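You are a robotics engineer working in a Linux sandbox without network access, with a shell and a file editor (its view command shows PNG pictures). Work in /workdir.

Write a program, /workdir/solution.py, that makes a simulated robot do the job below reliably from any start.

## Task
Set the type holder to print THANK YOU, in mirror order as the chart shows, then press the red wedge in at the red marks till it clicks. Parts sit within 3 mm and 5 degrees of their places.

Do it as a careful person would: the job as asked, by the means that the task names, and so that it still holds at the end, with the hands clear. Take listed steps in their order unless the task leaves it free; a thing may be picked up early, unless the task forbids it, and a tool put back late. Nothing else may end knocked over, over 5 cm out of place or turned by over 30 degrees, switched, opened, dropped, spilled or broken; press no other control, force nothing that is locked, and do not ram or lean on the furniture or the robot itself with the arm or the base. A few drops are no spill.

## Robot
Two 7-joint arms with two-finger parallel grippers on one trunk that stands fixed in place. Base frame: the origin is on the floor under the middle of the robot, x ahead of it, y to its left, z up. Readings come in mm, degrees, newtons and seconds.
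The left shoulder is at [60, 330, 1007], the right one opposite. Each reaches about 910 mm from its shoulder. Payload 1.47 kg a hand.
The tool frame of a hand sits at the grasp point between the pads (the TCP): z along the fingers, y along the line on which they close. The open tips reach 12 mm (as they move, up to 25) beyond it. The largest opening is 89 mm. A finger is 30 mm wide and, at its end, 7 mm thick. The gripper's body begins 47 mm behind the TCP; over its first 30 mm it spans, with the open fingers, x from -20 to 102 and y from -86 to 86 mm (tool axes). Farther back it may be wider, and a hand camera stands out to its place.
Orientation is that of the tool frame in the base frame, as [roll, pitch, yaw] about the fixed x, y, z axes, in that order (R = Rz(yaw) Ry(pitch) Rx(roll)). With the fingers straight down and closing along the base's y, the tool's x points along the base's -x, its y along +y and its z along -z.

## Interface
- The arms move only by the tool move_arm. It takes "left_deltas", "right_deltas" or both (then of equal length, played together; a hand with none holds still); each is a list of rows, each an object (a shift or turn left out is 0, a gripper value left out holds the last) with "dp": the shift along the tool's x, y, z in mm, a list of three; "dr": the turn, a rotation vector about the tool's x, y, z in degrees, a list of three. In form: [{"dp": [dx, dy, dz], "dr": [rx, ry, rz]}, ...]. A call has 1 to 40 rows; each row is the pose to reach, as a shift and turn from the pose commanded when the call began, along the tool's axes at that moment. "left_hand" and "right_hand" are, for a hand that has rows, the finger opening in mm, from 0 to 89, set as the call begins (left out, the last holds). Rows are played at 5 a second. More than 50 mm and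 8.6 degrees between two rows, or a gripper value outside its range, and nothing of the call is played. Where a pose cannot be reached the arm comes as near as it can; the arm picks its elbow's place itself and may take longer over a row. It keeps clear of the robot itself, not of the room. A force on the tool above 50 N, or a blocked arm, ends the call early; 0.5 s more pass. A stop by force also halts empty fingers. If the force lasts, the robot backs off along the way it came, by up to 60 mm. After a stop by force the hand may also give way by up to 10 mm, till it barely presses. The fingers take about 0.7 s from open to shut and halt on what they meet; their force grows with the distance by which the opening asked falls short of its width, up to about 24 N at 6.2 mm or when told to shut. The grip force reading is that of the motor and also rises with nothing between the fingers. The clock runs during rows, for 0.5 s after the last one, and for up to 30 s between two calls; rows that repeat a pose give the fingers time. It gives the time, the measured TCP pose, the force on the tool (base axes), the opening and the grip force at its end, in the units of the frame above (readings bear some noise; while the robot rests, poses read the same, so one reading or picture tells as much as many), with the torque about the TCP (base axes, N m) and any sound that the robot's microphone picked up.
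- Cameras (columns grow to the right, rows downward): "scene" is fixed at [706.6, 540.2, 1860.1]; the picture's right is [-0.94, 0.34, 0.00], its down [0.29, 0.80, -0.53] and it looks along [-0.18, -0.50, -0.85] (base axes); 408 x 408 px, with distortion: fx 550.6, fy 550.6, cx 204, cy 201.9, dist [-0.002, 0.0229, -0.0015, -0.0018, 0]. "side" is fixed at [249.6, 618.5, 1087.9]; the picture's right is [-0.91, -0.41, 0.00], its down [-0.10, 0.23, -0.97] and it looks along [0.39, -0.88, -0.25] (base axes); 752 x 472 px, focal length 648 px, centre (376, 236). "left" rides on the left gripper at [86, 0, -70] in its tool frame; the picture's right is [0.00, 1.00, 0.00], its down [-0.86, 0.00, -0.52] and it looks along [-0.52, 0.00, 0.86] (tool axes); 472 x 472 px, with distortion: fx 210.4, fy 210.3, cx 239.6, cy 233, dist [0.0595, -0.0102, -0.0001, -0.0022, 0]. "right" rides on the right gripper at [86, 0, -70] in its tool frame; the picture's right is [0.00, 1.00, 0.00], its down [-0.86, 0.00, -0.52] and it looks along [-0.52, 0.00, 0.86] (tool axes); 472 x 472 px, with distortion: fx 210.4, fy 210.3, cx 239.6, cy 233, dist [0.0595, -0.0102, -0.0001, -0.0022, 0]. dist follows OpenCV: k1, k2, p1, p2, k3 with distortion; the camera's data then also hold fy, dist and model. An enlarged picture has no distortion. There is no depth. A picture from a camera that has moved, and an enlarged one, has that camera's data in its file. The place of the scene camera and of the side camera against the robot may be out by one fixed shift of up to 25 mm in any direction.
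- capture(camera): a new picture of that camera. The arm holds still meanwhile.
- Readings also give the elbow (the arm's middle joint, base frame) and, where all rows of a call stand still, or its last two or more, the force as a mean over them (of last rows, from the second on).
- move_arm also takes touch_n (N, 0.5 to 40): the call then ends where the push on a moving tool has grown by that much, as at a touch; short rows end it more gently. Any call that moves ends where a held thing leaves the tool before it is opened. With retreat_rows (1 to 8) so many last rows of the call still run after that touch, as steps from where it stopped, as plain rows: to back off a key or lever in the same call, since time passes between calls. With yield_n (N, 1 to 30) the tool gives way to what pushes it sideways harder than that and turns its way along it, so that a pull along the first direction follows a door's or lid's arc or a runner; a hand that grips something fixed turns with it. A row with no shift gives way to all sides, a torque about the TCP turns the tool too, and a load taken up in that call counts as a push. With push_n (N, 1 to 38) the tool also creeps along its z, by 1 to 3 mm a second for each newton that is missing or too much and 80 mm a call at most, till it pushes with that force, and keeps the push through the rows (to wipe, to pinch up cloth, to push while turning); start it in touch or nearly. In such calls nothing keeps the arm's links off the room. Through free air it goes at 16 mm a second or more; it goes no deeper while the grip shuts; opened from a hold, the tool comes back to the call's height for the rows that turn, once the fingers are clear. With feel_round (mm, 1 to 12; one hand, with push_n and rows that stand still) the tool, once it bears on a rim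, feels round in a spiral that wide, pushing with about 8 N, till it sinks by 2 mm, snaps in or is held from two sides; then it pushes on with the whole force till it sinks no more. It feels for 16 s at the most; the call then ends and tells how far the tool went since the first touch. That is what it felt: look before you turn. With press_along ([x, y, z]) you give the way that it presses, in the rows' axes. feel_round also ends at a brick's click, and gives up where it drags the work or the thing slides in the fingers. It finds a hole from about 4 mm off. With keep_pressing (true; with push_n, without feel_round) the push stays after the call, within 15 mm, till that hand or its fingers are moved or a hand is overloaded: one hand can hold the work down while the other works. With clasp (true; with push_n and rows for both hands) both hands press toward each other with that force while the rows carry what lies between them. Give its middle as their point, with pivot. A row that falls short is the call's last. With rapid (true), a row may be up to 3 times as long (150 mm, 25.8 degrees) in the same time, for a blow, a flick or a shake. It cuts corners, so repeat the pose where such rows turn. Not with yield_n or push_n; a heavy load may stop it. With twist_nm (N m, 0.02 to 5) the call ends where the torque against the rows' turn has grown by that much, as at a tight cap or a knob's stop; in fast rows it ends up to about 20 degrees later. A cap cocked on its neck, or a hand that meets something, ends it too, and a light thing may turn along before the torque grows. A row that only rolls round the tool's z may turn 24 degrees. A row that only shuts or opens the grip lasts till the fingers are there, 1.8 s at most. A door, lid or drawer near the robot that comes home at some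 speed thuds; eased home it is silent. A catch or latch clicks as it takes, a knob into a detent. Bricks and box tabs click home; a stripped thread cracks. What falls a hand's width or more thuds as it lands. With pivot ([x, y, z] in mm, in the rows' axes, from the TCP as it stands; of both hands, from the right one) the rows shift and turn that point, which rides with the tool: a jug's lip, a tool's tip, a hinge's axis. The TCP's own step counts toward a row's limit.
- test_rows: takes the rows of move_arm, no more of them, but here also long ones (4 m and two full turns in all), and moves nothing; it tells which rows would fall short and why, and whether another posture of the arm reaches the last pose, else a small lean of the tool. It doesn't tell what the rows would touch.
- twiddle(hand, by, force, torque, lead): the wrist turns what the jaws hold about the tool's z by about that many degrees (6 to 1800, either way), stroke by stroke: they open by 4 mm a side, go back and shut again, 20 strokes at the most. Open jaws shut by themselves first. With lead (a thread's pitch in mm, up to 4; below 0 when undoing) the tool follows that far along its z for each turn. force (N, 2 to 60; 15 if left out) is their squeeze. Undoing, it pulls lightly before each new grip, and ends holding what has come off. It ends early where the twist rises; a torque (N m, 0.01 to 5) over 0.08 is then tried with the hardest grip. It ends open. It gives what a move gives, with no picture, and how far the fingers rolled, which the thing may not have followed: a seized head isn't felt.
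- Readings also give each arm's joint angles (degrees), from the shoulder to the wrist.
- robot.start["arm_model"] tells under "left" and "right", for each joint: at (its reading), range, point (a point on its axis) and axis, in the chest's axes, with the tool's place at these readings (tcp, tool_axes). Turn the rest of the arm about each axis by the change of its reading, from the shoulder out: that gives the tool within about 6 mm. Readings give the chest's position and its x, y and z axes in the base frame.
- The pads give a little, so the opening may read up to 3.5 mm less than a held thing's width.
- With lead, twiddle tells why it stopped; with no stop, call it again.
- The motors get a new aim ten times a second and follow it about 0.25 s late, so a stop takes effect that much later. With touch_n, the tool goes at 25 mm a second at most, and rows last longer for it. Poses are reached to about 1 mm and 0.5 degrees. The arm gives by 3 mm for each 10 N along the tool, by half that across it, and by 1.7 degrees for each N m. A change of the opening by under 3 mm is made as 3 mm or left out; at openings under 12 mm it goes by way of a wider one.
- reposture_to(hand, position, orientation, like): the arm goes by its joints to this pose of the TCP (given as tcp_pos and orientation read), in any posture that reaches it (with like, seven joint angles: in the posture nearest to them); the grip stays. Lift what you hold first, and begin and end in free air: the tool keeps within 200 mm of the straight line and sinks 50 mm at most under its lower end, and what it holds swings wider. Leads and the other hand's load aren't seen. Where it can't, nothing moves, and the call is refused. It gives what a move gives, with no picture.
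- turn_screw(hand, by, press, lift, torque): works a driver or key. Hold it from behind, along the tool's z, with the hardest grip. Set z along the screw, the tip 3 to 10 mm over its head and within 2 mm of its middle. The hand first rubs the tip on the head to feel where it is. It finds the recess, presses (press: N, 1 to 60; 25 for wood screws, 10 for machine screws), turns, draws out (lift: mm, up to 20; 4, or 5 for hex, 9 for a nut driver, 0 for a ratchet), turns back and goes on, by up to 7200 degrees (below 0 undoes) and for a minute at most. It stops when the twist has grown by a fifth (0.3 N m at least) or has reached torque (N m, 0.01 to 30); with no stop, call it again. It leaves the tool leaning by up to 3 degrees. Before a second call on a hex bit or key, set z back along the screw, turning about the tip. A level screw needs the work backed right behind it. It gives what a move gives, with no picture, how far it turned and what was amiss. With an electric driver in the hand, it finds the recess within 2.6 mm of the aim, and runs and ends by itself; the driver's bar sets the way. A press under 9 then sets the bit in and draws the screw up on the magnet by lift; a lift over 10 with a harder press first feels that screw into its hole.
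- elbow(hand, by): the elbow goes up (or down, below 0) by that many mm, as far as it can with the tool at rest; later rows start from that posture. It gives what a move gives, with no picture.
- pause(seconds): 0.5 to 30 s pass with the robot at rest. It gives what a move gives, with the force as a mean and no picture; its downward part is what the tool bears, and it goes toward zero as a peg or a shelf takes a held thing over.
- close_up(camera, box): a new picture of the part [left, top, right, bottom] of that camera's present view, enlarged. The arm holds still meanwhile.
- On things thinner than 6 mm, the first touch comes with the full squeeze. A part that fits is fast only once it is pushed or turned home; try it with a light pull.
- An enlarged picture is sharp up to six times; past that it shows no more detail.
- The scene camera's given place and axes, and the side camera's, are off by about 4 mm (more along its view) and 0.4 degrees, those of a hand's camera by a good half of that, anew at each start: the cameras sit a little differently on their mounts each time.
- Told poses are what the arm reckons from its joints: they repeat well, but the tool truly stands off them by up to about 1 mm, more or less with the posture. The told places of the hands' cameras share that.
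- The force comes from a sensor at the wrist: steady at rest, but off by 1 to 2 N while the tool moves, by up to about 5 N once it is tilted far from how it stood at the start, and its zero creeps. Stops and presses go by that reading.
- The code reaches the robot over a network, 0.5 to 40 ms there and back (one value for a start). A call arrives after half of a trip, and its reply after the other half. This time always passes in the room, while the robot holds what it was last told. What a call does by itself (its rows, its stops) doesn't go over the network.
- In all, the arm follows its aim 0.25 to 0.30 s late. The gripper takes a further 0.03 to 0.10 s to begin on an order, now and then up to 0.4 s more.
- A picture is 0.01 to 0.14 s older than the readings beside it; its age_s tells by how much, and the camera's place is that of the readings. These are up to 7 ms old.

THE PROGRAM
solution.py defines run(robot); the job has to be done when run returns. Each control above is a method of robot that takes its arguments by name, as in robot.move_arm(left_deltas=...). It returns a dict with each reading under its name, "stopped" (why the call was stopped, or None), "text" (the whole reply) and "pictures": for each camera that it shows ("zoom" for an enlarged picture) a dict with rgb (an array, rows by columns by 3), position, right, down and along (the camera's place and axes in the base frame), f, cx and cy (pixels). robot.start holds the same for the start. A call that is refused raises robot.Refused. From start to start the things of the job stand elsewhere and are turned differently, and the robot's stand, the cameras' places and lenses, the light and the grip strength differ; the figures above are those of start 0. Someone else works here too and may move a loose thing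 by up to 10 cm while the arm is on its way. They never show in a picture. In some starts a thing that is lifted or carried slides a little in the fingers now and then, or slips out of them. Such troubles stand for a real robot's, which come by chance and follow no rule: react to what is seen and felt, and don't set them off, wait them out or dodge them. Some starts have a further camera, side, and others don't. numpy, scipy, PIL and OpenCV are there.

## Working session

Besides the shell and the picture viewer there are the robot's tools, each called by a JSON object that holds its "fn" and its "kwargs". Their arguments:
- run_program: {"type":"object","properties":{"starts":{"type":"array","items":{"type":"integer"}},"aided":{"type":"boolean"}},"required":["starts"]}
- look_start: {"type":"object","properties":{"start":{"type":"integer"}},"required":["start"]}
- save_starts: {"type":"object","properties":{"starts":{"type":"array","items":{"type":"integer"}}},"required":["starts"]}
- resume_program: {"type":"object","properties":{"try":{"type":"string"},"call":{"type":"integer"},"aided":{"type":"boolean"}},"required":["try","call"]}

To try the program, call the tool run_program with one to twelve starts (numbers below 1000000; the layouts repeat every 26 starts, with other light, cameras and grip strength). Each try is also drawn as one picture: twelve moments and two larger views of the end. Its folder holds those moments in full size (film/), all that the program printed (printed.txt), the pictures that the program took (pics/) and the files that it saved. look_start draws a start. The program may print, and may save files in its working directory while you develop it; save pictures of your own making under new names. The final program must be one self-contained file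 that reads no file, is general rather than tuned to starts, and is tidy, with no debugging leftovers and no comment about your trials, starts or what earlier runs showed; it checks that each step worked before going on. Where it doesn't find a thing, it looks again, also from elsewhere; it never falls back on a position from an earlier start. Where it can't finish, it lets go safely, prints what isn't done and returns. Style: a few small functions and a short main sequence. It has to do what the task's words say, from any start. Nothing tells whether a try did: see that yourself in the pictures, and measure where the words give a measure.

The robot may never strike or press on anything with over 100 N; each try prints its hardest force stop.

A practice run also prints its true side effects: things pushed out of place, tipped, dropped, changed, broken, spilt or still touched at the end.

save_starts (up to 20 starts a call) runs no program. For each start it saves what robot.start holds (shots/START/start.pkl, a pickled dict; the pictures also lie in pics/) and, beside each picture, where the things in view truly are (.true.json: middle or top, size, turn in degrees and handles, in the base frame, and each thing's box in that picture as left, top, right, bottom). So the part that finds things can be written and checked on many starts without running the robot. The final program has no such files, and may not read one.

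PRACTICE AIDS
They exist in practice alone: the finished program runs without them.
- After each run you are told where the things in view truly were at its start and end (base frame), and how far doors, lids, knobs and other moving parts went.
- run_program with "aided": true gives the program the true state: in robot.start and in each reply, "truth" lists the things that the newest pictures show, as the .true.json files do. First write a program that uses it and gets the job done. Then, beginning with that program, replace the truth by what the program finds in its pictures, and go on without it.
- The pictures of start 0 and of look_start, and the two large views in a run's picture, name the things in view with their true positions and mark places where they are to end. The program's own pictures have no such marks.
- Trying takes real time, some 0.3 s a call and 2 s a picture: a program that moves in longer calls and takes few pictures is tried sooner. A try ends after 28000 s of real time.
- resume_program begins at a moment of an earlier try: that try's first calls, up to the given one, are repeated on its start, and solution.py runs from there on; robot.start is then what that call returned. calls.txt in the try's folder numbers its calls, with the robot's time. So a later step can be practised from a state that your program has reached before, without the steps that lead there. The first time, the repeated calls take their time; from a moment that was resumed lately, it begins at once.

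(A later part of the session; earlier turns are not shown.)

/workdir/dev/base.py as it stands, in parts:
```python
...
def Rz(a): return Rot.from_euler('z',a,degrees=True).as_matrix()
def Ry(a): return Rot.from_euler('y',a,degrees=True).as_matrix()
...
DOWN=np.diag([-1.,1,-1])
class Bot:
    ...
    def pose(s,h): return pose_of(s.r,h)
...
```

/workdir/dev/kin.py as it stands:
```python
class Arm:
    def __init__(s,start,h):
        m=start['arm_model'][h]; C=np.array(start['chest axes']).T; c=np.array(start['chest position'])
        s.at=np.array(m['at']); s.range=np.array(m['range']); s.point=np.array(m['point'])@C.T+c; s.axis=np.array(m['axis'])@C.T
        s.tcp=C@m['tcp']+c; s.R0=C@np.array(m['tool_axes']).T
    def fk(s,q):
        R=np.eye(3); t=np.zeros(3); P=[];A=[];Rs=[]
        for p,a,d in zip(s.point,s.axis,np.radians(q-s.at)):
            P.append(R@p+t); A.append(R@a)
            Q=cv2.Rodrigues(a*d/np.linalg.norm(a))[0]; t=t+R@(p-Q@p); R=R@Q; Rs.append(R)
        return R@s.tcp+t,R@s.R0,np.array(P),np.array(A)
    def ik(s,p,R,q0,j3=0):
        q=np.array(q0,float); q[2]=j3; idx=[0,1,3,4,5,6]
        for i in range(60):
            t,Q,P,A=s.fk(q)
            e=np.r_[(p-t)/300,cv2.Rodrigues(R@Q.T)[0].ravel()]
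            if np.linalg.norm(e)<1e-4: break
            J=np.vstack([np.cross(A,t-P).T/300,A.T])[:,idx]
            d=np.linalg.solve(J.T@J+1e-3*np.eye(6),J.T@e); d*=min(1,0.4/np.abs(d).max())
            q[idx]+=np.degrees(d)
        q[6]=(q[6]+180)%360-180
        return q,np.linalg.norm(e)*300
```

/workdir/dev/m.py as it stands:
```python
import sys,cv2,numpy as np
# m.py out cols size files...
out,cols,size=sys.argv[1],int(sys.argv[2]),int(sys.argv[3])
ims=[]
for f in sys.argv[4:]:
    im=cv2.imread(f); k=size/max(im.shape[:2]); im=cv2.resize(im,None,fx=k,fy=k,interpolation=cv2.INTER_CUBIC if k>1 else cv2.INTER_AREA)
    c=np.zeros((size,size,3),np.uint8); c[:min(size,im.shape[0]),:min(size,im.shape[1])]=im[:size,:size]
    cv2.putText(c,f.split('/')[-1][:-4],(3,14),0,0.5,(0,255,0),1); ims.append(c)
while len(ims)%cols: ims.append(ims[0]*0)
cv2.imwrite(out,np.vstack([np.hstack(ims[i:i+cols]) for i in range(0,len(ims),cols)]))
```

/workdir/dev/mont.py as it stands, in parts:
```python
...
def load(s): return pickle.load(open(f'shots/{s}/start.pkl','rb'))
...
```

{"fn": "run_program", "kwargs": {"starts": [0], "aided": true}}

```text
start 0: the program crashed; ended at 53 s after 37 calls; force stops 0; side effects: none; picture: runs/005_start0/film.png
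truly, at the start (base frame, mm): flower block middle [578.0, -201.0, 762.0], turned -60.0 degrees; letter u block middle [516.0, 24.0, 753.0], turned 15.0 degrees; letter o block middle [511.0, -80.0, 753.0], turned -102.0 degrees; letter y block middle [528.0, 77.0, 753.0], turned -62.0 degrees; heart block middle [608.0, -407.0, 753.0], turned 126.0 degrees; letter k block middle [682.0, -110.0, 762.0], turned -119.0 degrees; letter n block middle [525.0, -238.0, 748.0], turned -54.0 degrees; letter a block middle [740.0, 126.0, 762.0], turned -72.0 degrees; letter h block middle [526.0, -386.0, 748.0], turned 4.0 degrees; letter t block middle [539.0, 118.0, 751.0], turned 89.0 degrees; flower block middle [573.0, -14.0, 762.0], turned -145.0 degrees; red wedge middle [727.0, -332.0, 755.0], turned -24.0 degrees; cream washer middle [542.0, 260.0, 758.0], turned -90.0 degrees; type holder middle [631.0, -105.0, 761.0], turned -90.0 degrees; letter e block middle [646.0, 147.0, 762.0], turned -90.0 degrees; letter s block middle [646.0, 51.0, 762.0], turned -90.0 degrees
truly, at the end (base frame, mm): flower block middle [578.0, -201.0, 762.0], turned -60.0 degrees; letter u block middle [516.0, 24.0, 753.0], turned 15.0 degrees; letter o block middle [511.0, -80.0, 753.0], turned -102.0 degrees; letter y block middle [528.0, 77.0, 753.0], turned -62.0 degrees; heart block middle [608.0, -407.0, 753.0], turned 126.0 degrees; letter k block middle [682.0, -110.0, 762.0], turned -119.0 degrees; letter n block middle [525.0, -238.0, 748.0], turned -54.0 degrees; letter a block middle [740.0, 126.0, 762.0], turned -72.0 degrees; letter h block middle [526.0, -386.0, 748.0], turned 4.0 degrees; letter t block middle [539.0, 118.0, 751.0], turned 89.0 degrees; flower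 block middle [573.0, -14.0, 762.0], turned -145.0 degrees; red wedge middle [727.0, -332.0, 755.0], turned -24.0 degrees; type holder middle [631.0, -105.0, 761.0], turned -90.0 degrees; type board middle [676.0, -105.0, 747.0], turned -90.0 degrees; type chart middle [751.0, -105.0, 790.0], turned -90.0 degrees; letter s block middle [646.0, 51.0, 762.0], turned -90.0 degrees
3.9   1.9 120.   -0.8  46.3 -61.6]
go right [ 500 -100  850] err [-0.6 -0.2  0.7] [0.2 0.  0.3] stop None t 34.6 pics [] F [0.0, -0.2, 0.0] w 0.0 [25.6, 13.5, 2.1, 120.5, -0.4, 45.9, -62.4]
go right [ 520 -150  785] err [ 0.   0.2 -0.1] [-0.1 -0.1  0. ] stop None t 36.1 pics [] F [0.2, -0.1, 0.0] w 0.0 [21.2, 20.8, 0.3, 123.0, -0.5, 36.2, -68.2]
go right [ 520 -150  745] err [ 0.  -0.1 19.2] [-0.1 -0.1  0. ] stop stopped in row 22 (right hand): the force on the tool changed by as much as was asked; the commanded pose now lies on the row's line, as far along as the tool got t 41.0 pics [] F [-0.1, -0.1, 0.1] w 0.0 [22.9, 23.5, -1.5, 123.2, 0.8, 33.3, -69.1]
   touch 0 [520.1, -150.1, 764.3] [-0.2, 0.0, 0.1] 0.0
go right [ 520 -150  785] err [-0.1  0.7  0.4] [ 0.1 -0.  -0. ] stop None t 43.2 pics [] F [0.0, 0.3, -0.1] w 0.0 [22.7, 20.7, -1.3, 123.0, 0.9, 36.2, -69.2]
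go right [ 520 -150  785] err [ 0.1 -0.4 -0.1] [ 0.1 -0.  -0.1] stop None t 44.6 pics [] F [0.2, 0.2, 0.1] w 22.0 [22.6, 20.8, -1.3, 123.1, 1.0, 36.1, -69.4]
go right [ 520 -150  745] err [ 0.5 -0.4 20.1] [ 0.1 -0.  -0.1] stop stopped in row 22 (right hand): the force on the tool changed by as much as was asked; the commanded pose now lies on the row's line, as far along as the tool got t 49.4 pics [] F [0.0, -0.1, 0.3] w 22.0 [22.4, 23.4, -1.1, 123.1, 1.0, 33.4, -69.4]
   touch 22 [520.5, -150.4, 765.1] [0.0, -0.1, 0.1] 22.0
go right [ 520 -150  785] err [-0.9  0.5  0.2] [ 0.1 -0.  -0. ] stop None t 51.7 pics [] F [0.1, -0.1, -0.1] w 22.0 [22.4, 20.6, -1.0, 123.2, 0.8, 36.0, -69.1]
go right [ 520 -150  785] err [ 0.2 -0.3  0.3] [-0.3  0.1 -0. ] stop None t 53.0 pics [] F [-0.1, -0.2, -0.1] w 36.0 [22.6, 20.9, -1.2, 122.7, 0.3, 36.6, -68.7]
Traceback (most recent call last):
  File "solution.py", line 102, in run
    b.go('right',[520,-150,745],Rz(-90)@DOWN,step=1,touch_n=2)
    ~~~~^^^^^^^^^^^^^^^^^^^^^^^^^^^^^^^^^^^^^^^^^^^^^^^^^^^^^^
  File "solution.py", line 23, in go
    s.r=s.robot.move_arm(**a,**kw)
        ~~~~~~~~~~~~~~~~^^^^^^^^^^
Refused: the rows must be a list of 1 to 40 entries
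```

```bash
cd /workdir; cut -c1-220 runs/005_start0/printed.txt | head -70; python3 dev/m.py v/b.png 4 472 $(ls runs/005_start0/pics/*.png | grep -v 000_ ); ls runs/005_start0/pics/*.png
```

```text
rp left [ 350.  480. 1200.] err [-0.4 -0.1  0.4] [-0.1 -0.2 -0.1] dt 6.1 None 
   like [-27.3 -23.2   0.  100.8  -0.  102.5 122.7] 0.0005941809449471576 
   got  [-27.9 -23.3   0.3 100.7   0.3 102.5 122.3]
time: 6.1
left_tcp_pos: [349.6, 479.9, 1200.4]
left_orientation: [-180.0, 0.2, 149.9]
left_contact_force: [-0.1, -0.1, -0.1]
left_moment: [0.02, -0.02, 0.0]
left_grip_width: 88.8
left_grip_force: 0.1
left_joint angles: [-27.9, -23.3, 0.3, 100.7, 0.3, 102.5, 122.3]
left_elbow: [0.1, 297.9, 1297.1]
right_tcp_pos: [422.2, -188.5, 1012.9]
right_orientation: [-180.0, 0.0, -180.0]
right_contact_force: [0.2, -0.1, 0.0]
right_moment: [0.02, 0.02, 0.0]
right_grip_width: 88.8
right_grip_force: 0.1
right_joint angles: [42.3, -18.0, -18.5, 126.7, -6.0, 70.6, -153.4]
right_elbow: [39.0, -371.0, 1300.9]
chest position: [0.0, 0.2, 1007.2]
chest axes: [[1.0, 0.0, 0.0], [0.0, 1.0, 0.0], [0.0, 0.0, 1.0]]
rp right [480. -50. 900.] err [0.  0.5 0.1] [-0.1  0.3  0.2] dt 4.0 None 
   like [ 33.7  10.7   0.  115.3   0.   54.   14.6] 0.001055971168568484 
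   got  [ 34.5  10.9  -0.9 114.8   0.3  54.5  14.3]
go right [480. -50. 900.] err [ 0.1 -0.5 -0.1] [ 0.2 -0.2 -0.2] stop None t 11.4 pics [] F [-0.1, 0.0, -0.1] w 21.6 [34.6, 10.5, -0.9, 115.6, 0.2, 53.6, 14.7]
rp right [480. -50. 900.] err [ 0.   0.  -0.2] [ 0. -0. -0.] dt 2.5 None 
   like [ 33.7  10.7   0.  115.3   0.   54.  -75.4] 0.0014501980750474947 
   got  [ 31.5  10.7   2.3 115.3  -0.6  54.  -74.9]
go right [480. -50. 900.] err [ 0.   0.  -0.1] [ 0. -0. -0.] stop None t 15.2 pics [] F [-0.1, -0.1, -0.1] w 21.6 [31.6, 10.7, 2.3, 115.3, -0.6, 54.0, -74.8]
rp right [480. -50. 900.] err [ 0.   0.  -0.1] [ 0.  -0.  -0.1] dt 0.8 None 
   like [ 33.7  10.7   0.  115.3   0.   54.  -75.4] 0.0014501980750474947 
   got  [ 31.6  10.7   2.3 115.3  -0.6  54.  -74.8]
go right [480. -50. 900.] err [ 0.   0.  -0.1] [ 0.  -0.  -0.1] stop None t 17.3 pics [] F [0.1, -0.3, -0.1] w 44.8 [31.6, 10.7, 2.3, 115.3, -0.6, 54.0, -74.8]
rp right [480. -50. 900.] err [-0.1  0.  -0.1] [ 0.  -0.  -0.1] dt 0.8 None 
   like [ 33.7  10.7   0.  115.3   0.   54.  -75.4] 0.0014501980750474947 
   got  [ 31.6  10.7   2.3 115.3  -0.6  54.  -74.8]
go right [480. -50. 900.] err [ 0.   0.  -0.1] [ 0.  -0.  -0.1] stop None t 19.4 pics [] F [0.0, -0.3, -0.2] w 88.8 [31.6, 10.7, 2.3, 115.3, -0.6, 54.0, -74.8]
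rp right [480. -50. 900.] err [-0.3  0.6 -0.1] [ 0.1 -0.1  0.1] dt 4.2 None 
   like [ 33.7  10.7   0.  115.3   0.   54.  104.7] 0.010260953010029144 
   got  [ 33.6  10.6   0.2 115.4   0.1  53.9 104.6]
go right [480. -50. 900.] err [ 0.4 -0.5  0. ] [-0.1  0.1  0.1] stop None t 25.0 pics [] F [0.0, -0.1, -0.1] w 21.6 [33.6, 10.8, 0.1, 115.2, -0.1, 54.1, 104.6]
rp right [ 500. -100.  820.] err [-0.3  0.3  0.3] [ 0.  -0.  -0.1] dt 3.2 None 
   like [  37.5   12.5    0.   142.5 -128.    42.   157.4] 0.0005883803735242099 
   got  [  36.5   12.4    1.1  142.6 -127.8   42.1  157.2]
rp right [ 500. -100.  850.] err [ 0.5 -0.2 -0.4] [-0.2  0.2 -0.2] dt 5.0 None 
   like [ 27.6  13.7   0.  120.4   0.   45.9 -62.4] 6.15659654290377e-05 
   got  [ 25.8  13.9   1.9 120.   -0.8  46.3 -61.6]
go right [ 500 -100  850] err [-0.6 -0.2  0.7] [0.2 0.  0.3] stop None t 34.6 pics [] F [0.0, -0.2, 0.0] w 0.0 [25.6, 13.5, 2.1, 120.5, -0.4, 45.9, -62.4]
go right [ 520 -150  785] err [ 0.   0.2 -0.1] [-0.1 -0.1  0. ] stop None t 36.1 pics [] F [0.2, -0.1, 0.0] w 0.0 [21.2, 20.8, 0.3, 123.0, -0.5, 36.2, -68.2]
go right [ 520 -150  745] err [ 0.  -0.1 19.2] [-0.1 -0.1  0. ] stop stopped in row 22 (right hand): the force on the tool changed by as much as was asked; the commanded pose now lies on the row's line, as far along as t
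   touch 0 [520.1, -150.1, 764.3] [-0.2, 0.0, 0.1] 0.0
go right [ 520 -150  785] err [-0.1  0.7  0.4] [ 0.1 -0.  -0. ] stop None t 43.2 pics [] F [0.0, 0.3, -0.1] w 0.0 [22.7, 20.7, -1.3, 123.0, 0.9, 36.2, -69.2]
go right [ 520 -150  785] err [ 0.1 -0.4 -0.1] [ 0.1 -0.  -0.1] stop None t 44.6 pics [] F [0.2, 0.2, 0.1] w 22.0 [22.6, 20.8, -1.3, 123.1, 1.0, 36.1, -69.4]
go right [ 520 -150  745] err [ 0.5 -0.4 20.1] [ 0.1 -0.  -0.1] stop stopped in row 22 (right hand): the force on the tool changed by as much as was asked; the commanded pose now lies on the row's line, as far along as t
   touch 22 [520.5, -150.4, 765.1] [0.0, -0.1, 0.1] 22.0
go right [ 520 -150  785] err [-0.9  0.5  0.2] [ 0.1 -0.  -0. ] stop None t 51.7 pics [] F [0.1, -0.1, -0.1] w 22.0 [22.4, 20.6, -1.0, 123.2, 0.8, 36.0, -69.1]
go right [ 520 -150  785] err [ 0.2 -0.3  0.3] [-0.3  0.1 -0. ] stop None t 53.0 pics [] F [-0.1, -0.2, -0.1] w 36.0 [22.6, 20.9, -1.2, 122.7, 0.3, 36.6, -68.7]
Traceback (most recent call last):
  File "solution.py", line 102, in run
    b.go('right',[520,-150,745],Rz(-90)@DOWN,step=1,touch_n=2)
    ~~~~^^^^^^^^^^^^^^^^^^^^^^^^^^^^^^^^^^^^^^^^^^^^^^^^^^^^^^
  File "solution.py", line 23, in go
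    s.r=s.robot.move_arm(**a,**kw)
        ~~~~~~~~~~~~~~~~^^^^^^^^^^
runs/005_start0/pics/000_left.png
runs/005_start0/pics/000_right.png
runs/005_start0/pics/000_scene.png
runs/005_start0/pics/000_side.png
runs/005_start0/pics/006_zoom.png
runs/005_start0/pics/007_zoom.png
runs/005_start0/pics/010_zoom.png
runs/005_start0/pics/011_zoom.png
runs/005_start0/pics/015_zoom.png
runs/005_start0/pics/016_zoom.png
runs/005_start0/pics/019_zoom.png
runs/005_start0/pics/020_zoom.png
runs/005_start0/pics/024_zoom.png
runs/005_start0/pics/025_zoom.png
runs/005_start0/pics/027_side.png
runs/005_start0/pics/028_scene.png
runs/005_start0/pics/032_zoom.png
```

View /workdir/v/b.png

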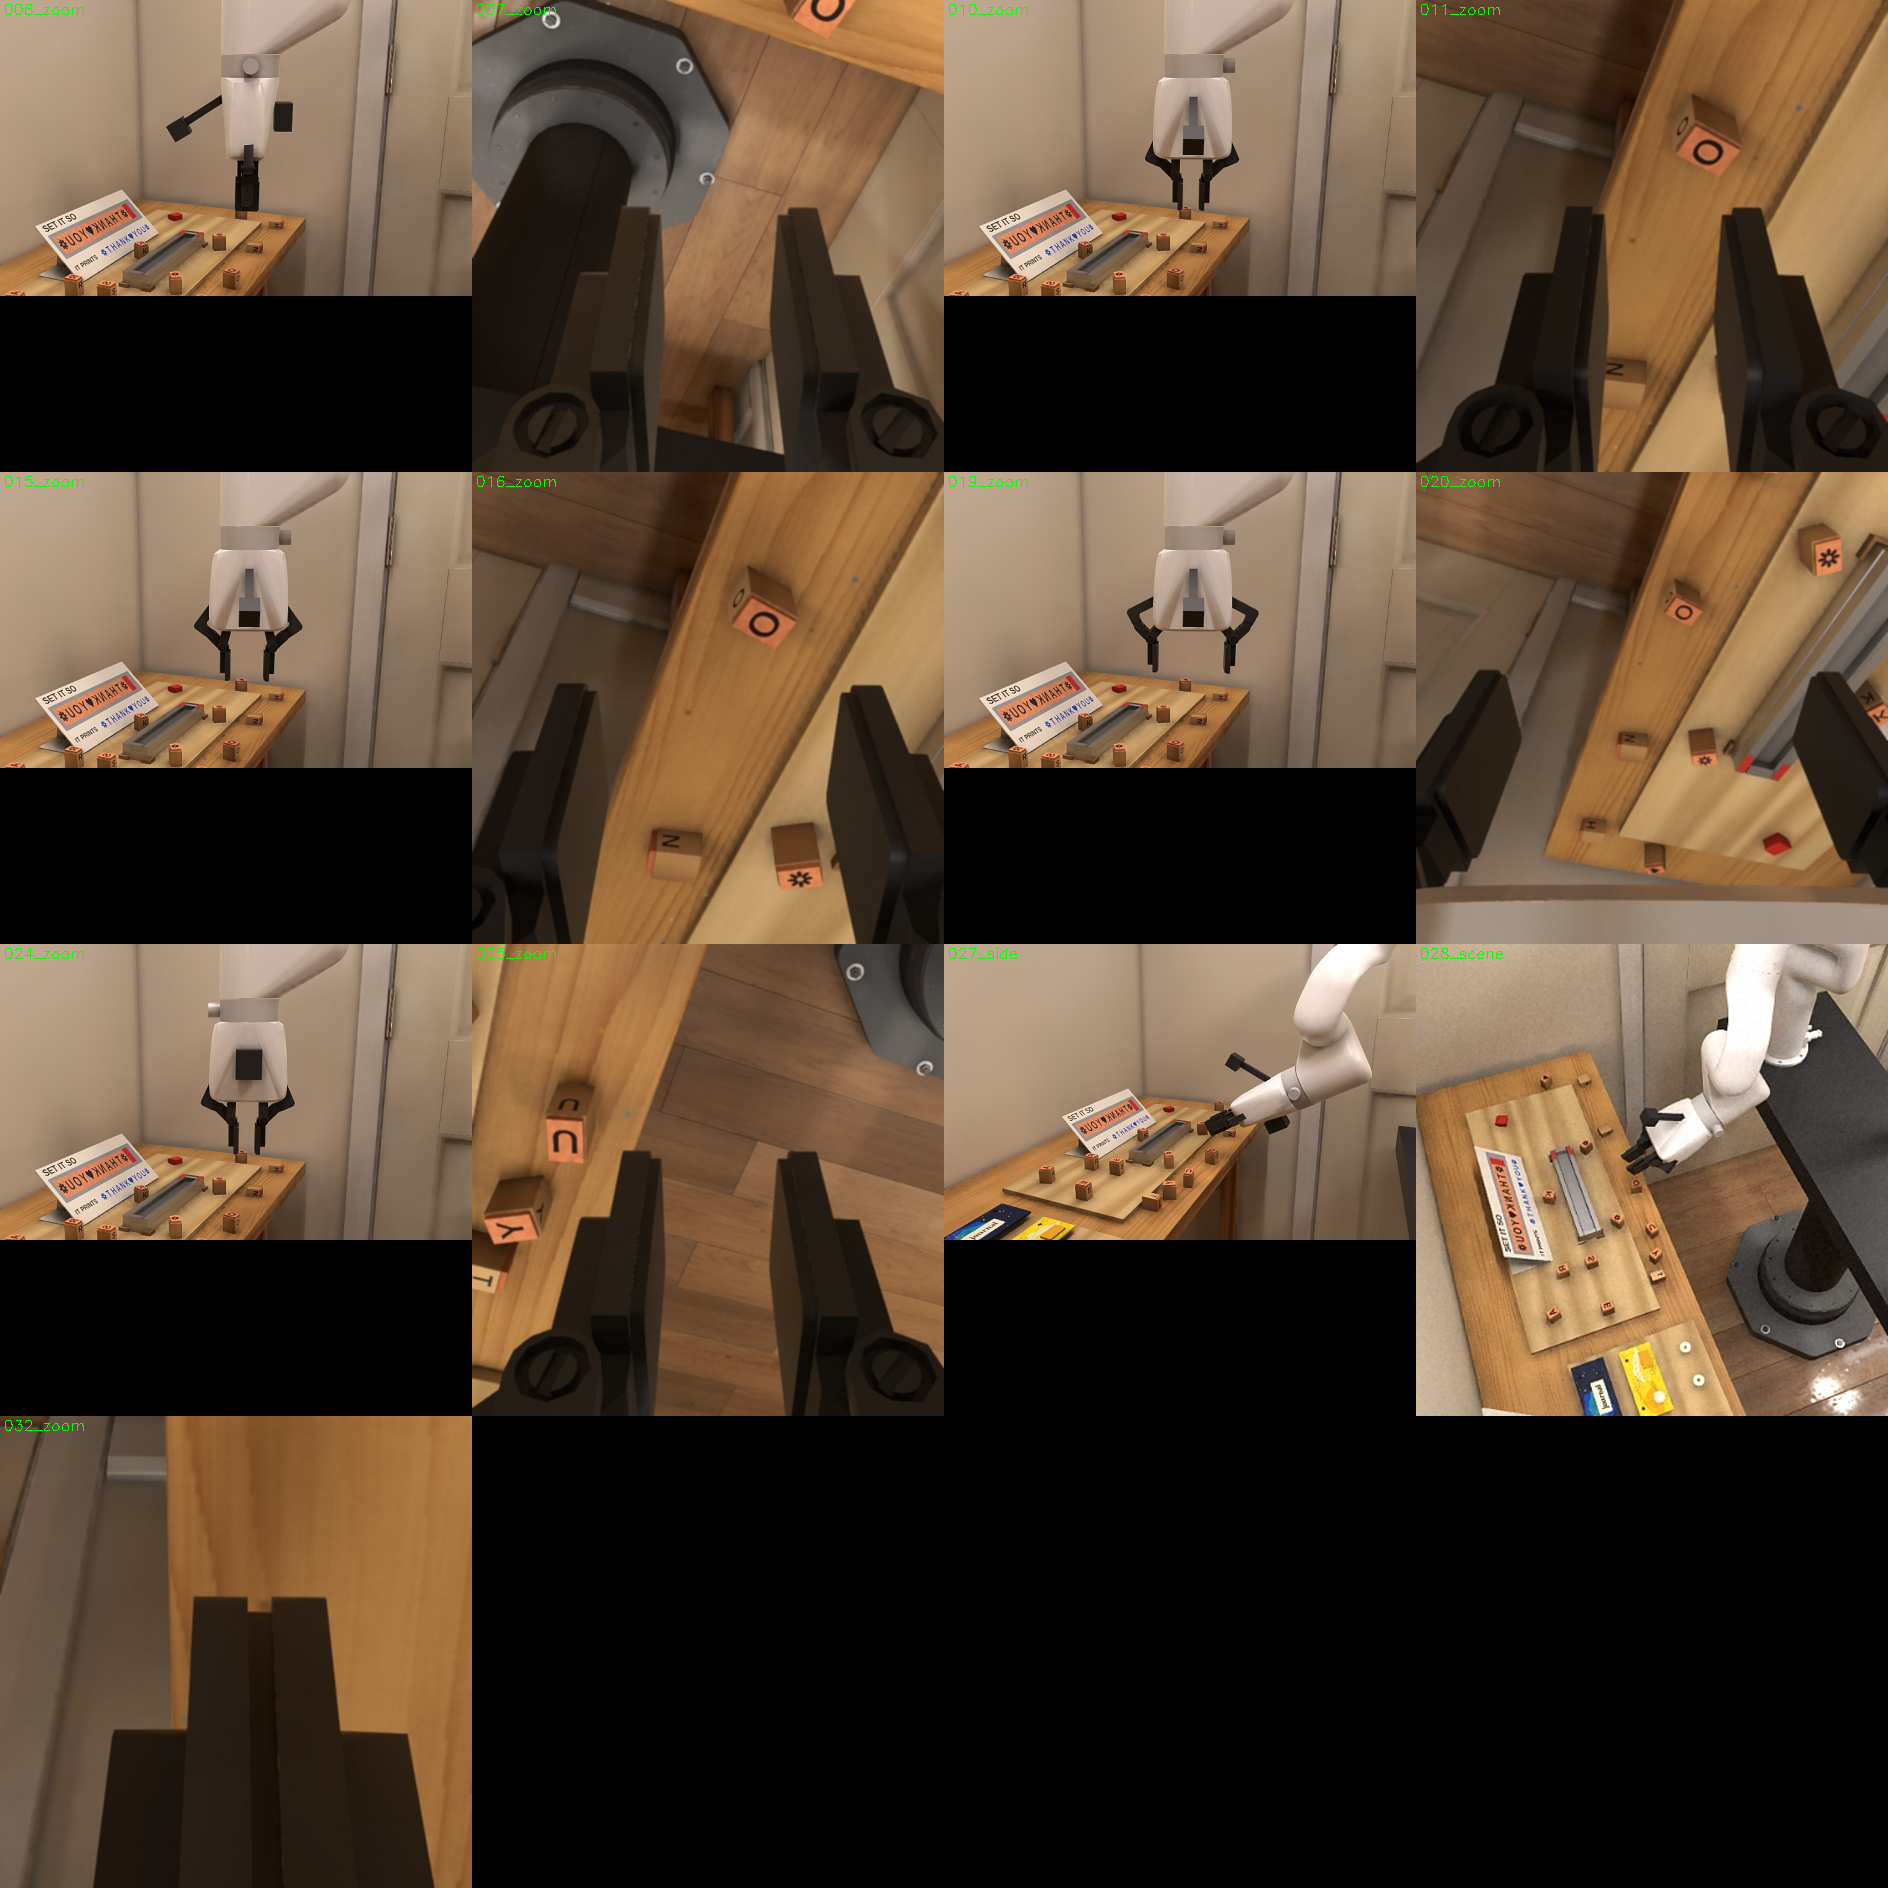

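```bash
cd /workdir; cat > dev/util.py <<'E'
import json,cv2,numpy as np,pickle
from scipy.spatial.transform import Rotation as Rot
np.set_printoptions(precision=2,suppress=True,linewidth=160)
def loadpic(path):
    c=json.load(open(path+'.json'))
    c={k:(np.array(v,float) if isinstance(v,list) else v) for k,v in c.items()}
    c['rgb']=cv2.imread(path+'.png')[...,::-1].copy(); return c
def project(c,P):
    d=np.asarray(P,float)-c['position']; w=d@c['along']
    x=d@c['right']/w; y=d@c['down']/w
    k=c.get('dist')
    if k is not None:
        r2=x*x+y*y; g=1+k[0]*r2+k[1]*r2*r2
        x,y=x*g+2*k[2]*x*y+k[3]*(r2+2*x*x), y*g+k[2]*(r2+2*y*y)+2*k[3]*x*y
    return np.stack([c['cx']+c['f']*x,c['cy']+c.get('fy',c['f'])*y],-1)
def rectify(c,o,ax,ay,xr,yr,k,grid=None):
    xs=np.arange(xr[0],xr[1],1/k); ys=np.arange(yr[0],yr[1],1/k)
    P=np.array(o)+xs[None,:,None]*np.array(ax)+ys[:,None,None]*np.array(ay)
    u=project(c,P).astype(np.float32)
    im=cv2.remap(c['rgb'],u[...,0],u[...,1],cv2.INTER_CUBIC)[...,::-1].copy()
    if grid:
        ov=im.copy()
        for x in range(int(np.ceil(xr[0]/grid)*grid),int(xr[1]),grid):
            cv2.line(ov,(int(round((x-xr[0])*k)),0),(int(round((x-xr[0])*k)),im.shape[0]),(0,255,0),1); cv2.putText(im,str(x),(int((x-xr[0])*k)+2,10),0,0.35,(255,0,0),1)
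        for y in range(int(np.ceil(yr[0]/grid)*grid),int(yr[1]),grid):
            cv2.line(ov,(0,int(round((y-yr[0])*k))),(im.shape[1],int(round((y-yr[0])*k))),(0,255,0),1); cv2.putText(im,str(y),(0,int((y-yr[0])*k)-2),0,0.35,(255,0,0),1)
        im=cv2.addWeighted(im,0.7,ov,0.3,0)
    return im
def ray(c,u,v):
    K=np.array([[c['f'],0,c['cx']],[0,c.get('fy',c['f']),c['cy']],[0,0,1]]); d=c.get('dist')
    x=cv2.undistortPoints(np.array([[[u,v]]],float),K,None if d is None else np.array(d,float)).ravel()
    return np.array(c['right'])*x[0]+np.array(c['down'])*x[1]+np.array(c['along'])
def hit(c,u,v,z):
    r=ray(c,u,v); p=np.array(c['position']); return p+r*(z-p[2])/r[2]
def tri(*obs):
    A=np.zeros((3,3));b=np.zeros(3)
    for c,u,v in obs:
        r=ray(c,u,v); r/=np.linalg.norm(r); M=np.eye(3)-np.outer(r,r); A+=M; b+=M@c['position']
    return np.linalg.solve(A,b)
E
cat > /tmp/t.py <<'E'
exec(open('dev/util.py').read())
P=np.array([480,-50,900.]); ims=[]
for n in ('006','010','015','019'):
    c=loadpic(f'runs/005_start0/pics/{n}_zoom')
    v=P-c['position']; v[2]=0; v/=np.linalg.norm(v); ax=np.array([v[1],-v[0],0])
    ims.append(rectify(c,P,ax,[0,0,-1],(-130,110) if n=='006' else (-110,110),(-270,40),2.2,20))
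cv2.imwrite('v/a.png',np.hstack(ims))
E
python3 /tmp/t.py
```

```text
(no output)
```

View /workdir/v/a.png

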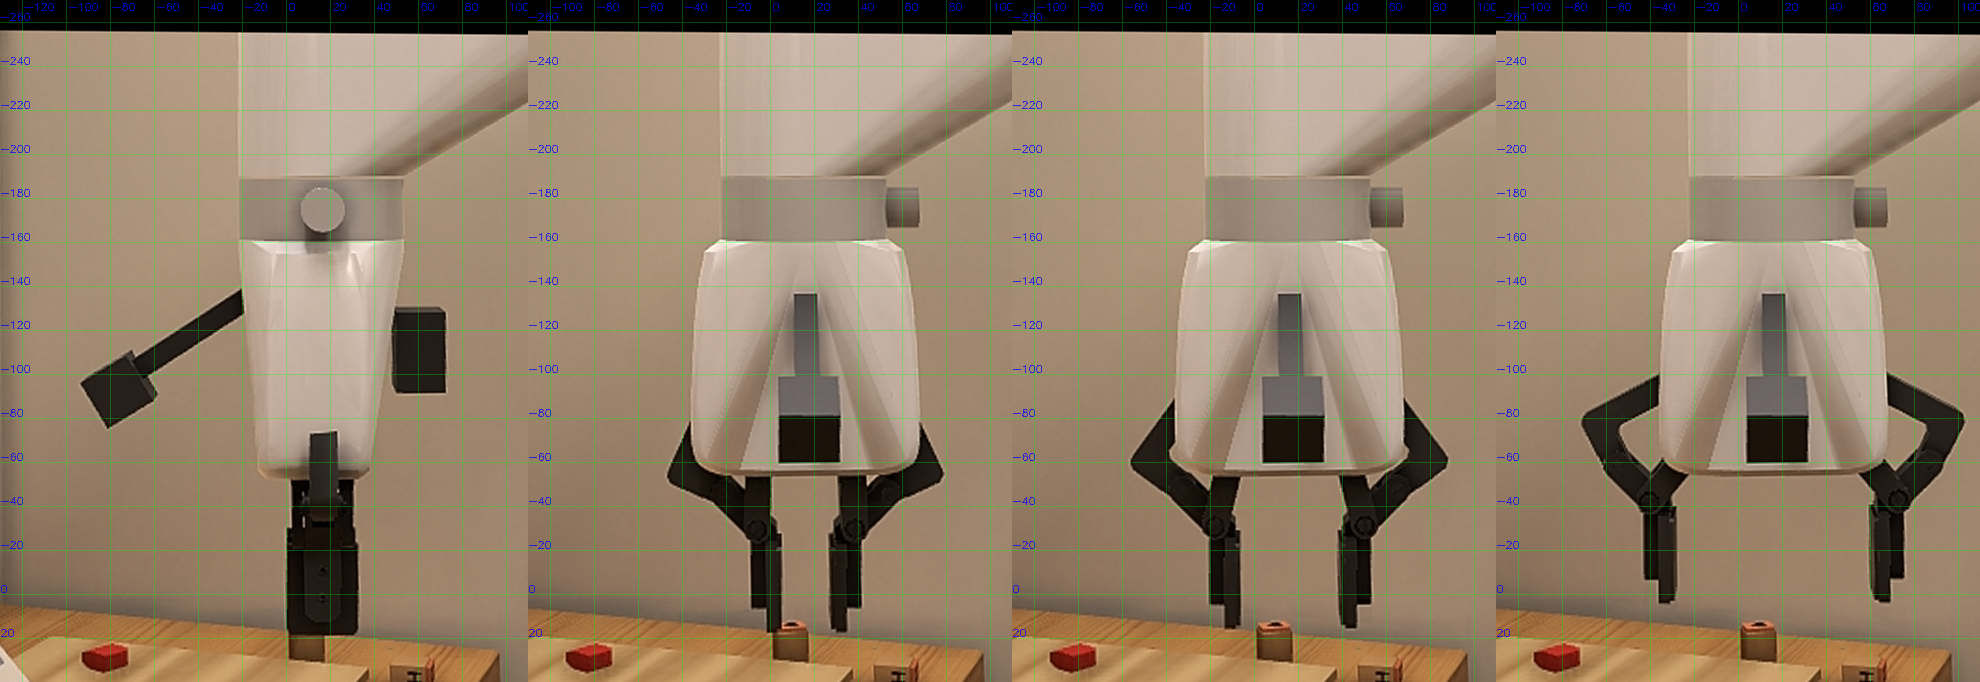

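```bash
cd /workdir; cat > /tmp/t.py <<'E'
exec(open('dev/util.py').read())
k=472/600
def U(x,y): return ((x%600+.5)*k-.5,(y%600+.5)*k-.5)
a=loadpic('runs/004_start0/pics/011_zoom'); b=loadpic('runs/004_start0/pics/017_zoom'); c=loadpic('runs/004_start0/pics/013_zoom')
for n,p in (('mark',[(156,823),(212,823),(217,969),(165,969),(432,825),(489,825),(476,971),(423,971)]),('outer',[(162,983),(478,983),(138,600),(516,600)]),('lip',[(211,600),(443,600),(222,983),(418,983)]),('endtop',[(233,927),(410,927),(233,983),(407,983)])):
    print(n,[hit(a,*U(*q),773)[:2] for q in p])
for n,p in (('mark',[(1356,793),(1413,793),(1418,943),(1365,943),(1637,795),(1695,795),(1682,945),(1628,945)]),('outer',[(1350,776),(1701,777)]),('endtop',[(1430,776),(1622,777),(1433,842),(1618,842)])):
    print(n,[hit(b,*U(*q),773)[:2] for q in p])
for n,p in (('outer',[(748,780),(1102,782)]),('lip',[(816,780),(1034,781)]),('endtop',[(828,780),(1022,781),(832,845),(1018,846)])):
    print(n,[hit(c,*U(*q),773)[:2] for q in p])
print('end wall inner face (view 011): rows 911 (chamfer foot), 887 (floor); side floor edges')
for z in (771,770,769,765,763,761,759,757,755):
    print(z,hit(a,*U(235,911),z)[:2],hit(a,*U(409,911),z)[:2],hit(a,*U(240,887),z)[:2],hit(a,*U(405,887),z)[:2])
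print('wedge')
w=loadpic('runs/004_start0/pics/006_zoom')
R=Rot.from_euler('z',24,degrees=True).as_matrix()
for q,z in (((808,199),761),((983,198),761),((983,403),761),((819,404),761),((1057,193),758.5),((1052,377),758.5),((799,205),759.5),((815,149),749),((981,146),749),((1055,168),751.5)):
    print(q,z,R@(hit(w,*U(*q),z)-[727,-332,755]))
w=loadpic('runs/004_start0/pics/009_zoom')
for q,z in (((1408,253),761),((1643,252),761),((1417,172),758.5),((1632,170),758.5),((1420,147),751.5),((1628,144),751.5),((1414,400),761),((1638,398),761)):
    print(q,z,R@(hit(w,*U(*q),z)-[727,-332,755]))
print('block')
w=loadpic('runs/003_start0/pics/013_zoom')
R=Rot.from_euler('z',-10,degrees=True).as_matrix()
for q,z in (((816,1430),756),((1013,1399),756),((1038,1593),756),((853,1622),756),((819,1399),755.3),((1001,1370),755.3),((822,1425),755.3),((1004,1395),755.3),((822,1360),740.7),((993,1332),740.7)):
    print(q,z,R@(hit(w,*U(*q),z)-[525,-238,748]))
E
python3 /tmp/t.py
cat > dev/e4.py <<'E'
def run(robot):
    b=Bot(robot); np.set_printoptions(precision=1,suppress=True,linewidth=150)
    arms={h:Arm(robot.start,h) for h in ('left','right')}
    def rp(h,p,R,j3=0):
        p=np.array(p,float)
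        az=np.degrees(np.arctan2(p[1]-arms[h].point[0][1],p[0]-60))*arms[h].axis[0][2]
        q,e=arms[h].ik(p,R,[az,10,0,100,0,60,0],j3)
        t0=b.r['time']
        try:
            b.r=robot.reposture_to(hand=h,position=list(map(float,p)),orientation=list(map(float,Rot.from_matrix(R).as_euler('xyz',degrees=True))),like=list(map(float,q)))
        except robot.Refused as ex:
            print('refused',ex); return
        P,Q=b.pose(h)
        print('rp',h,p,'err',P-p,'dt',round(b.r['time']-t0,1),b.r['stopped'],np.array(b.r[h+'_joint angles']))
    out=[]
    def snap(cam): out.append((b.r['left_joint angles'],b.r['right_joint angles'],robot.capture(camera=cam)['pictures'][cam]))
    rp('right',[520,-330,900],Rz(-90)@DOWN)
    rp('left',[620,150,1200],Rz(-110)@DOWN@Ry(-55)); snap('left')
    rp('right',[400,0,900],Rz(-90)@DOWN); snap('left')
    snap('side'); snap('scene')
    rp('left',[560,330,900],Rz(-90)@DOWN)
    rp('right',[640,-100,1200],Rz(110)@DOWN@Ry(-55)); snap('right')
    rp('right',[700,-250,900],Rz(-90)@DOWN); snap('right')
    rp('right',[550,-250,900],Rz(-90)@DOWN); snap('right')
    pickle.dump(out,open('arm.pkl','wb'))
E
cat dev/base.py dev/kin.py dev/e4.py > solution.py
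```

```text
mark [array([ 613.34, -183.47]), array([ 620.2 , -183.48]), array([ 620.09, -203.49]), array([ 613.26, -203.48]), array([ 647.17, -183.76]), array([ 654.16, -183.77]), array([ 654.17, -203.83]), array([ 647.19, -203.82])]
outer [array([ 612.74, -205.55]), array([ 654.58, -205.61]), array([ 612.98, -157.68]), array([ 654.92, -157.7 ])]
lip [array([ 621.08, -157.69]), array([ 646.82, -157.7 ]), array([ 620.68, -205.56]), array([ 646.63, -205.6 ])]
endtop [array([ 622.37, -197.44]), array([ 645.16, -197.47]), array([ 622.13, -205.56]), array([ 645.17, -205.6 ])]
mark [array([ 649.33, -209.74]), array([ 642.47, -209.74]), array([ 642.61, -189.7 ]), array([ 649.48, -189.71]), array([ 615.45, -209.49]), array([ 608.45, -209.49]), array([ 608.39, -189.4 ]), array([ 615.4, -189.4])]
outer [array([ 649.91, -211.84]), array([ 607.92, -211.71])]
endtop [array([ 640.35, -211.84]), array([ 617.38, -211.71]), array([ 640.25, -203.51]), array([ 617.43, -203.5 ])]
outer [array([613.33,   1.54]), array([654.95,   1.35])]
lip [array([621.33,   1.55]), array([646.95,   1.46])]
endtop [array([622.74,   1.55]), array([645.54,   1.46]), array([622.95,  -6.48]), array([645.49,  -6.58])]
end wall inner face (view 011): rows 911 (chamfer foot), 887 (floor); side floor edges
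771 [ 622.58 -196.1 ] [ 645.13 -196.12] [ 623.31 -192.75] [ 644.45 -192.78]
770 [ 622.52 -196.54] [ 645.24 -196.57] [ 623.26 -193.18] [ 644.56 -193.2 ]
769 [ 622.46 -196.99] [ 645.35 -197.02] [ 623.21 -193.6 ] [ 644.66 -193.62]
765 [ 622.24 -198.78] [ 645.78 -198.81] [ 623.01 -195.29] [ 645.07 -195.32]
763 [ 622.13 -199.68] [ 646.   -199.71] [ 622.9  -196.14] [ 645.28 -196.16]
761 [ 622.01 -200.57] [ 646.21 -200.6 ] [ 622.8  -196.99] [ 645.48 -197.01]
759 [ 621.9  -201.47] [ 646.43 -201.5 ] [ 622.7  -197.83] [ 645.69 -197.86]
757 [ 621.79 -202.36] [ 646.65 -202.39] [ 622.6  -198.68] [ 645.9  -198.71]
755 [ 621.68 -203.26] [ 646.86 -203.29] [ 622.5  -199.53] [ 646.1  -199.55]
wedge
(808, 199) 761 [-8.7  14.01  6.  ]
(983, 198) 761 [ 7.21 14.06  6.  ]
(983, 403) 761 [ 7.58 -7.76  6.  ]
(819, 404) 761 [-8.38 -7.82  6.  ]
(1057, 193) 758.5 [14.13 13.39  3.5 ]
(1052, 377) 758.5 [14.4  -6.32  3.5 ]
(799, 205) 759.5 [-9.65 12.72  4.5 ]
(815, 149) 749 [-8.65 13.78 -6.  ]
(981, 146) 749 [ 7.42 14.04 -6.  ]
(1055, 168) 751.5 [14.45 12.81 -3.5 ]
(1408, 253) 761 [8.08 9.1  6.  ]
(1643, 252) 761 [  8.17 -12.81   6.  ]
(1417, 172) 758.5 [15.18  8.18  3.5 ]
(1632, 170) 758.5 [ 15.36 -11.68   3.5 ]
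(1420, 147) 751.5 [14.64  8.22 -3.5 ]
(1628, 144) 751.5 [ 14.93 -11.73  -3.5 ]
(1414, 400) 761 [-8.02  9.01  6.  ]
(1638, 398) 761 [ -7.8  -12.94   6.  ]
block
(816, 1430) 756 [-13.16  -7.46   8.  ]
(1013, 1399) 756 [-12.87  14.03   8.  ]
(1038, 1593) 756 [10.32 13.73  8.  ]
(853, 1622) 756 [10.26 -7.85  8.  ]
(819, 1399) 755.3 [-16.27  -6.52   7.3 ]
(1001, 1370) 755.3 [-16.01  13.21   7.3 ]
(822, 1425) 755.3 [-13.36  -6.78   7.3 ]
(1004, 1395) 755.3 [-13.24  13.15   7.3 ]
(822, 1360) 740.7 [-16.07  -6.83  -7.3 ]
(993, 1332) 740.7 [-15.86  13.11  -7.3 ]
```

{"fn": "run_program", "kwargs": {"starts": [0]}}

```text
start 0: the program ran to its end; ended at 14 s after 14 calls; force stops 0; side effects: none; picture: runs/006_start0/film.png
truly, at the start (base frame, mm): flower block middle [578.0, -201.0, 762.0], turned -60.0 degrees; letter u block middle [516.0, 24.0, 753.0], turned 15.0 degrees; letter o block middle [511.0, -80.0, 753.0], turned -102.0 degrees; letter y block middle [528.0, 77.0, 753.0], turned -62.0 degrees; heart block middle [608.0, -407.0, 753.0], turned 126.0 degrees; letter k block middle [682.0, -110.0, 762.0], turned -119.0 degrees; letter n block middle [525.0, -238.0, 748.0], turned -54.0 degrees; letter a block middle [740.0, 126.0, 762.0], turned -72.0 degrees; letter h block middle [526.0, -386.0, 748.0], turned 4.0 degrees; letter t block middle [539.0, 118.0, 751.0], turned 89.0 degrees; flower block middle [573.0, -14.0, 762.0], turned -145.0 degrees; red wedge middle [727.0, -332.0, 755.0], turned -24.0 degrees; cream washer middle [542.0, 260.0, 758.0], turned -90.0 degrees; type holder middle [631.0, -105.0, 761.0], turned -90.0 degrees; letter e block middle [646.0, 147.0, 762.0], turned -90.0 degrees; letter s block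 middle [646.0, 51.0, 762.0], turned -90.0 degrees
truly, at the end (base frame, mm): flower block middle [578.0, -201.0, 762.0], turned -60.0 degrees; letter u block middle [516.0, 24.0, 753.0], turned 15.0 degrees; letter o block middle [511.0, -80.0, 753.0], turned -102.0 degrees; letter y block middle [528.0, 77.0, 753.0], turned -62.0 degrees; heart block middle [608.0, -407.0, 753.0], turned 126.0 degrees; letter k block middle [682.0, -110.0, 762.0], turned -119.0 degrees; letter n block middle [525.0, -238.0, 748.0], turned -54.0 degrees; letter a block middle [740.0, 126.0, 762.0], turned -72.0 degrees; letter h block middle [526.0, -386.0, 748.0], turned 4.0 degrees; letter t block middle [539.0, 118.0, 751.0], turned 89.0 degrees; flower block middle [573.0, -14.0, 762.0], turned -145.0 degrees; red wedge middle [727.0, -332.0, 755.0], turned -24.0 degrees; cream washer middle [542.0, 320.0, 758.0], turned -90.0 degrees; cream washer middle [542.0, 260.0, 758.0], turned -90.0 degrees; yellow page middle [626.0, 289.0, 760.0], turned -90.0 degrees; brass thumb nut middle [648.0, 403.0, 755.0], turned -90.0 degrees
rp right [ 520. -330.  900.] err [-0.1 -0.9 -0.1] dt 2.0 None [  9.1   2.8  -9.2 125.3   0.4  51.9 -90.4]
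refused it found no way there; nothing moved
rp right [400.   0. 900.] err [-0.8  0.1  0. ] dt 1.6 None [ 42.3   5.3   2.1 122.2  -0.6  52.7 -45.5]
rp left [560. 330. 900.] err [-0.3 -0.3  0. ] dt 5.5 None [  1.5  10.   -1.6 116.2   0.3  54.1  89.7]
refused it found no way there; nothing moved
rp right [ 700. -250.  900.] err [-0.6  1.   0.7] dt 2.4 None [  6.7  38.2   0.8  74.   -0.7  67.9 -82.5]
rp right [ 550. -250.  900.] err [ 0.6  0.3 -0.1] dt 2.4 None [  7.3   9.4   2.2 117.   -0.6  53.6 -80.4]
```

```bash
cd /workdir; python3 - <<'E'
s=open('dev/e4.py').read()
i=s.index("    rp('right',[520,-330,900]")
s=s[:i]+'''    rp('right',[520,-330,900],Rz(-90)@DOWN)
    rp('left',[440,80,1230],Rz(-100)@DOWN@Ry(-55)); snap('left')
    rp('right',[380,-60,850],Rz(-90)@DOWN); snap('left')
    rp('left',[560,330,900],Rz(-90)@DOWN)
    snap('side'); snap('scene')
    rp('right',[440,-80,1230],Rz(100)@DOWN@Ry(-55)); snap('right')
    rp('right',[700,-300,900],Rz(-90)@DOWN@Ry(-20)); snap('right')
    rp('right',[500,-300,900],Rz(-90)@DOWN@Ry(-20)); snap('right')
    rp('right',[500,-200,1000],Rz(-90)@DOWN@Ry(-20)); snap('right')
    pickle.dump(out,open('arm.pkl','wb'))
'''
open('dev/e4.py','w').write(s)
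E
cat dev/base.py dev/kin.py dev/e4.py > solution.py
```

```text
(no output)
```

{"fn": "run_program", "kwargs": {"starts": [0], "aided": true}}

```text
start 0: the program ran to its end; ended at 22 s after 16 calls; force stops 0; side effects: none; picture: runs/007_start0/film.png
truly, at the start (base frame, mm): flower block middle [578.0, -201.0, 762.0], turned -60.0 degrees; letter u block middle [516.0, 24.0, 753.0], turned 15.0 degrees; letter o block middle [511.0, -80.0, 753.0], turned -102.0 degrees; letter y block middle [528.0, 77.0, 753.0], turned -62.0 degrees; heart block middle [608.0, -407.0, 753.0], turned 126.0 degrees; letter k block middle [682.0, -110.0, 762.0], turned -119.0 degrees; letter n block middle [525.0, -238.0, 748.0], turned -54.0 degrees; letter a block middle [740.0, 126.0, 762.0], turned -72.0 degrees; letter h block middle [526.0, -386.0, 748.0], turned 4.0 degrees; letter t block middle [539.0, 118.0, 751.0], turned 89.0 degrees; flower block middle [573.0, -14.0, 762.0], turned -145.0 degrees; red wedge middle [727.0, -332.0, 755.0], turned -24.0 degrees; cream washer middle [542.0, 260.0, 758.0], turned -90.0 degrees; type holder middle [631.0, -105.0, 761.0], turned -90.0 degrees; letter e block middle [646.0, 147.0, 762.0], turned -90.0 degrees; letter s block middle [646.0, 51.0, 762.0], turned -90.0 degrees
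truly, at the end (base frame, mm): flower block middle [578.0, -201.0, 762.0], turned -60.0 degrees; letter u block middle [516.0, 24.0, 753.0], turned 15.0 degrees; letter o block middle [511.0, -80.0, 753.0], turned -102.0 degrees; letter y block middle [528.0, 77.0, 753.0], turned -62.0 degrees; heart block middle [608.0, -407.0, 753.0], turned 126.0 degrees; letter k block middle [682.0, -110.0, 762.0], turned -119.0 degrees; letter n block middle [525.0, -238.0, 748.0], turned -54.0 degrees; letter a block middle [740.0, 126.0, 762.0], turned -72.0 degrees; letter h block middle [526.0, -386.0, 748.0], turned 4.0 degrees; letter t block middle [539.0, 118.0, 751.0], turned 89.0 degrees; flower block middle [573.0, -14.0, 762.0], turned -145.0 degrees; red wedge middle [727.0, -332.0, 755.0], turned -24.0 degrees; cream washer middle [542.0, 320.0, 758.0], turned -90.0 degrees; yellow page middle [626.0, 289.0, 760.0], turned -90.0 degrees; front cover middle [710.0, 289.0, 758.0], turned -90.0 degrees; letter e block middle [646.0, 147.0, 762.0], turned -90.0 degrees
rp right [ 520. -330.  900.] err [-0.1 -0.9 -0.1] dt 2.0 None [  9.1   2.8  -9.2 125.3   0.4  51.9 -90.4]
rp left [ 440.   80. 1230.] err [ 0.1 -0.2  0.1] dt 5.3 None [ 10.  -10.7  -2.8 102.   54.4  91.2  87.3]
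rp right [380. -60. 850.] err [ 0.5 -0.1 -0.1] dt 2.4 None [ 29.1   0.8  11.  137.2  -0.1  42.1 -49.7]
rp left [560. 330. 900.] err [-0.1  0.  -0.1] dt 1.7 None [  4.9  10.   -5.2 116.1   1.3  54.1  88.8]
rp right [ 440.  -80. 1230.] err [ 0.3 -0.3 -0.8] dt 4.2 None [  6.4 -10.5   0.1 102.   55.1  92.   87. ]
rp right [ 700. -300.  900.] err [-0.1 -0.4 -0.5] dt 3.9 None [  8.3  40.3   1.7  71.8 -21.8  72.9 -73.1]
rp right [ 500. -300.  900.] err [-0.2  0.5 -0.3] dt 1.8 None [  9.1   2.5   3.6 126.4 -23.6  57.9 -63.5]
rp right [ 500. -200. 1000.] err [-0.2 -0.1 -0.7] dt 1.1 None [ 15.7   2.7  10.  108.7 -19.1  78.  -58.5]
```

```bash
cd /workdir; ls runs/007_start0; cat > /tmp/t.py <<'E'
exec(open('dev/base.py').read()); exec(open('dev/kin.py').read()); exec(open('dev/util.py').read())
st=pickle.load(open('shots/0/start.pkl','rb'))
arms=[Arm(st,'left'),Arm(st,'right')]
out=pickle.load(open('runs/007_start0/arm.pkl','rb')); ims=[]
for i,(ql,qr,c) in enumerate(out):
    k=600/c['rgb'].shape[0]
    im=cv2.resize(c['rgb'][...,::-1],None,fx=k,fy=k,interpolation=cv2.INTER_CUBIC)[:600,:]
    def L(a,b,col):
        if min((np.array([a,b])-c['position'])@c['along'])<150: return
        u=(project(c,np.array([a,b]))*k).astype(int); cv2.line(im,tuple(u[0]),tuple(u[1]),col,1); cv2.circle(im,tuple(u[1]),2,col,-1)
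    for a,q in zip(arms,(ql,qr)):
        t,R,P,A=a.fk(np.array(q))
        for j in range(1,6): L(P[j],P[j+1],(0,160,0))
        for j in (1,3,5):
            for d in (50,100): L(P[j],P[j]+d*A[j],(0,0,255)); L(P[j],P[j]-d*A[j],(255,0,0))
    ims.append(im[:,-600:])
cv2.imwrite('v/a.png',np.vstack([np.hstack([ims[0],ims[1],ims[2]]),np.hstack([ims[3],ims[4],ims[6]])]))
E
python3 /tmp/t.py
```

```text
arm.pkl
calls.txt
film
film.png
pics
printed.txt
solution.py
```

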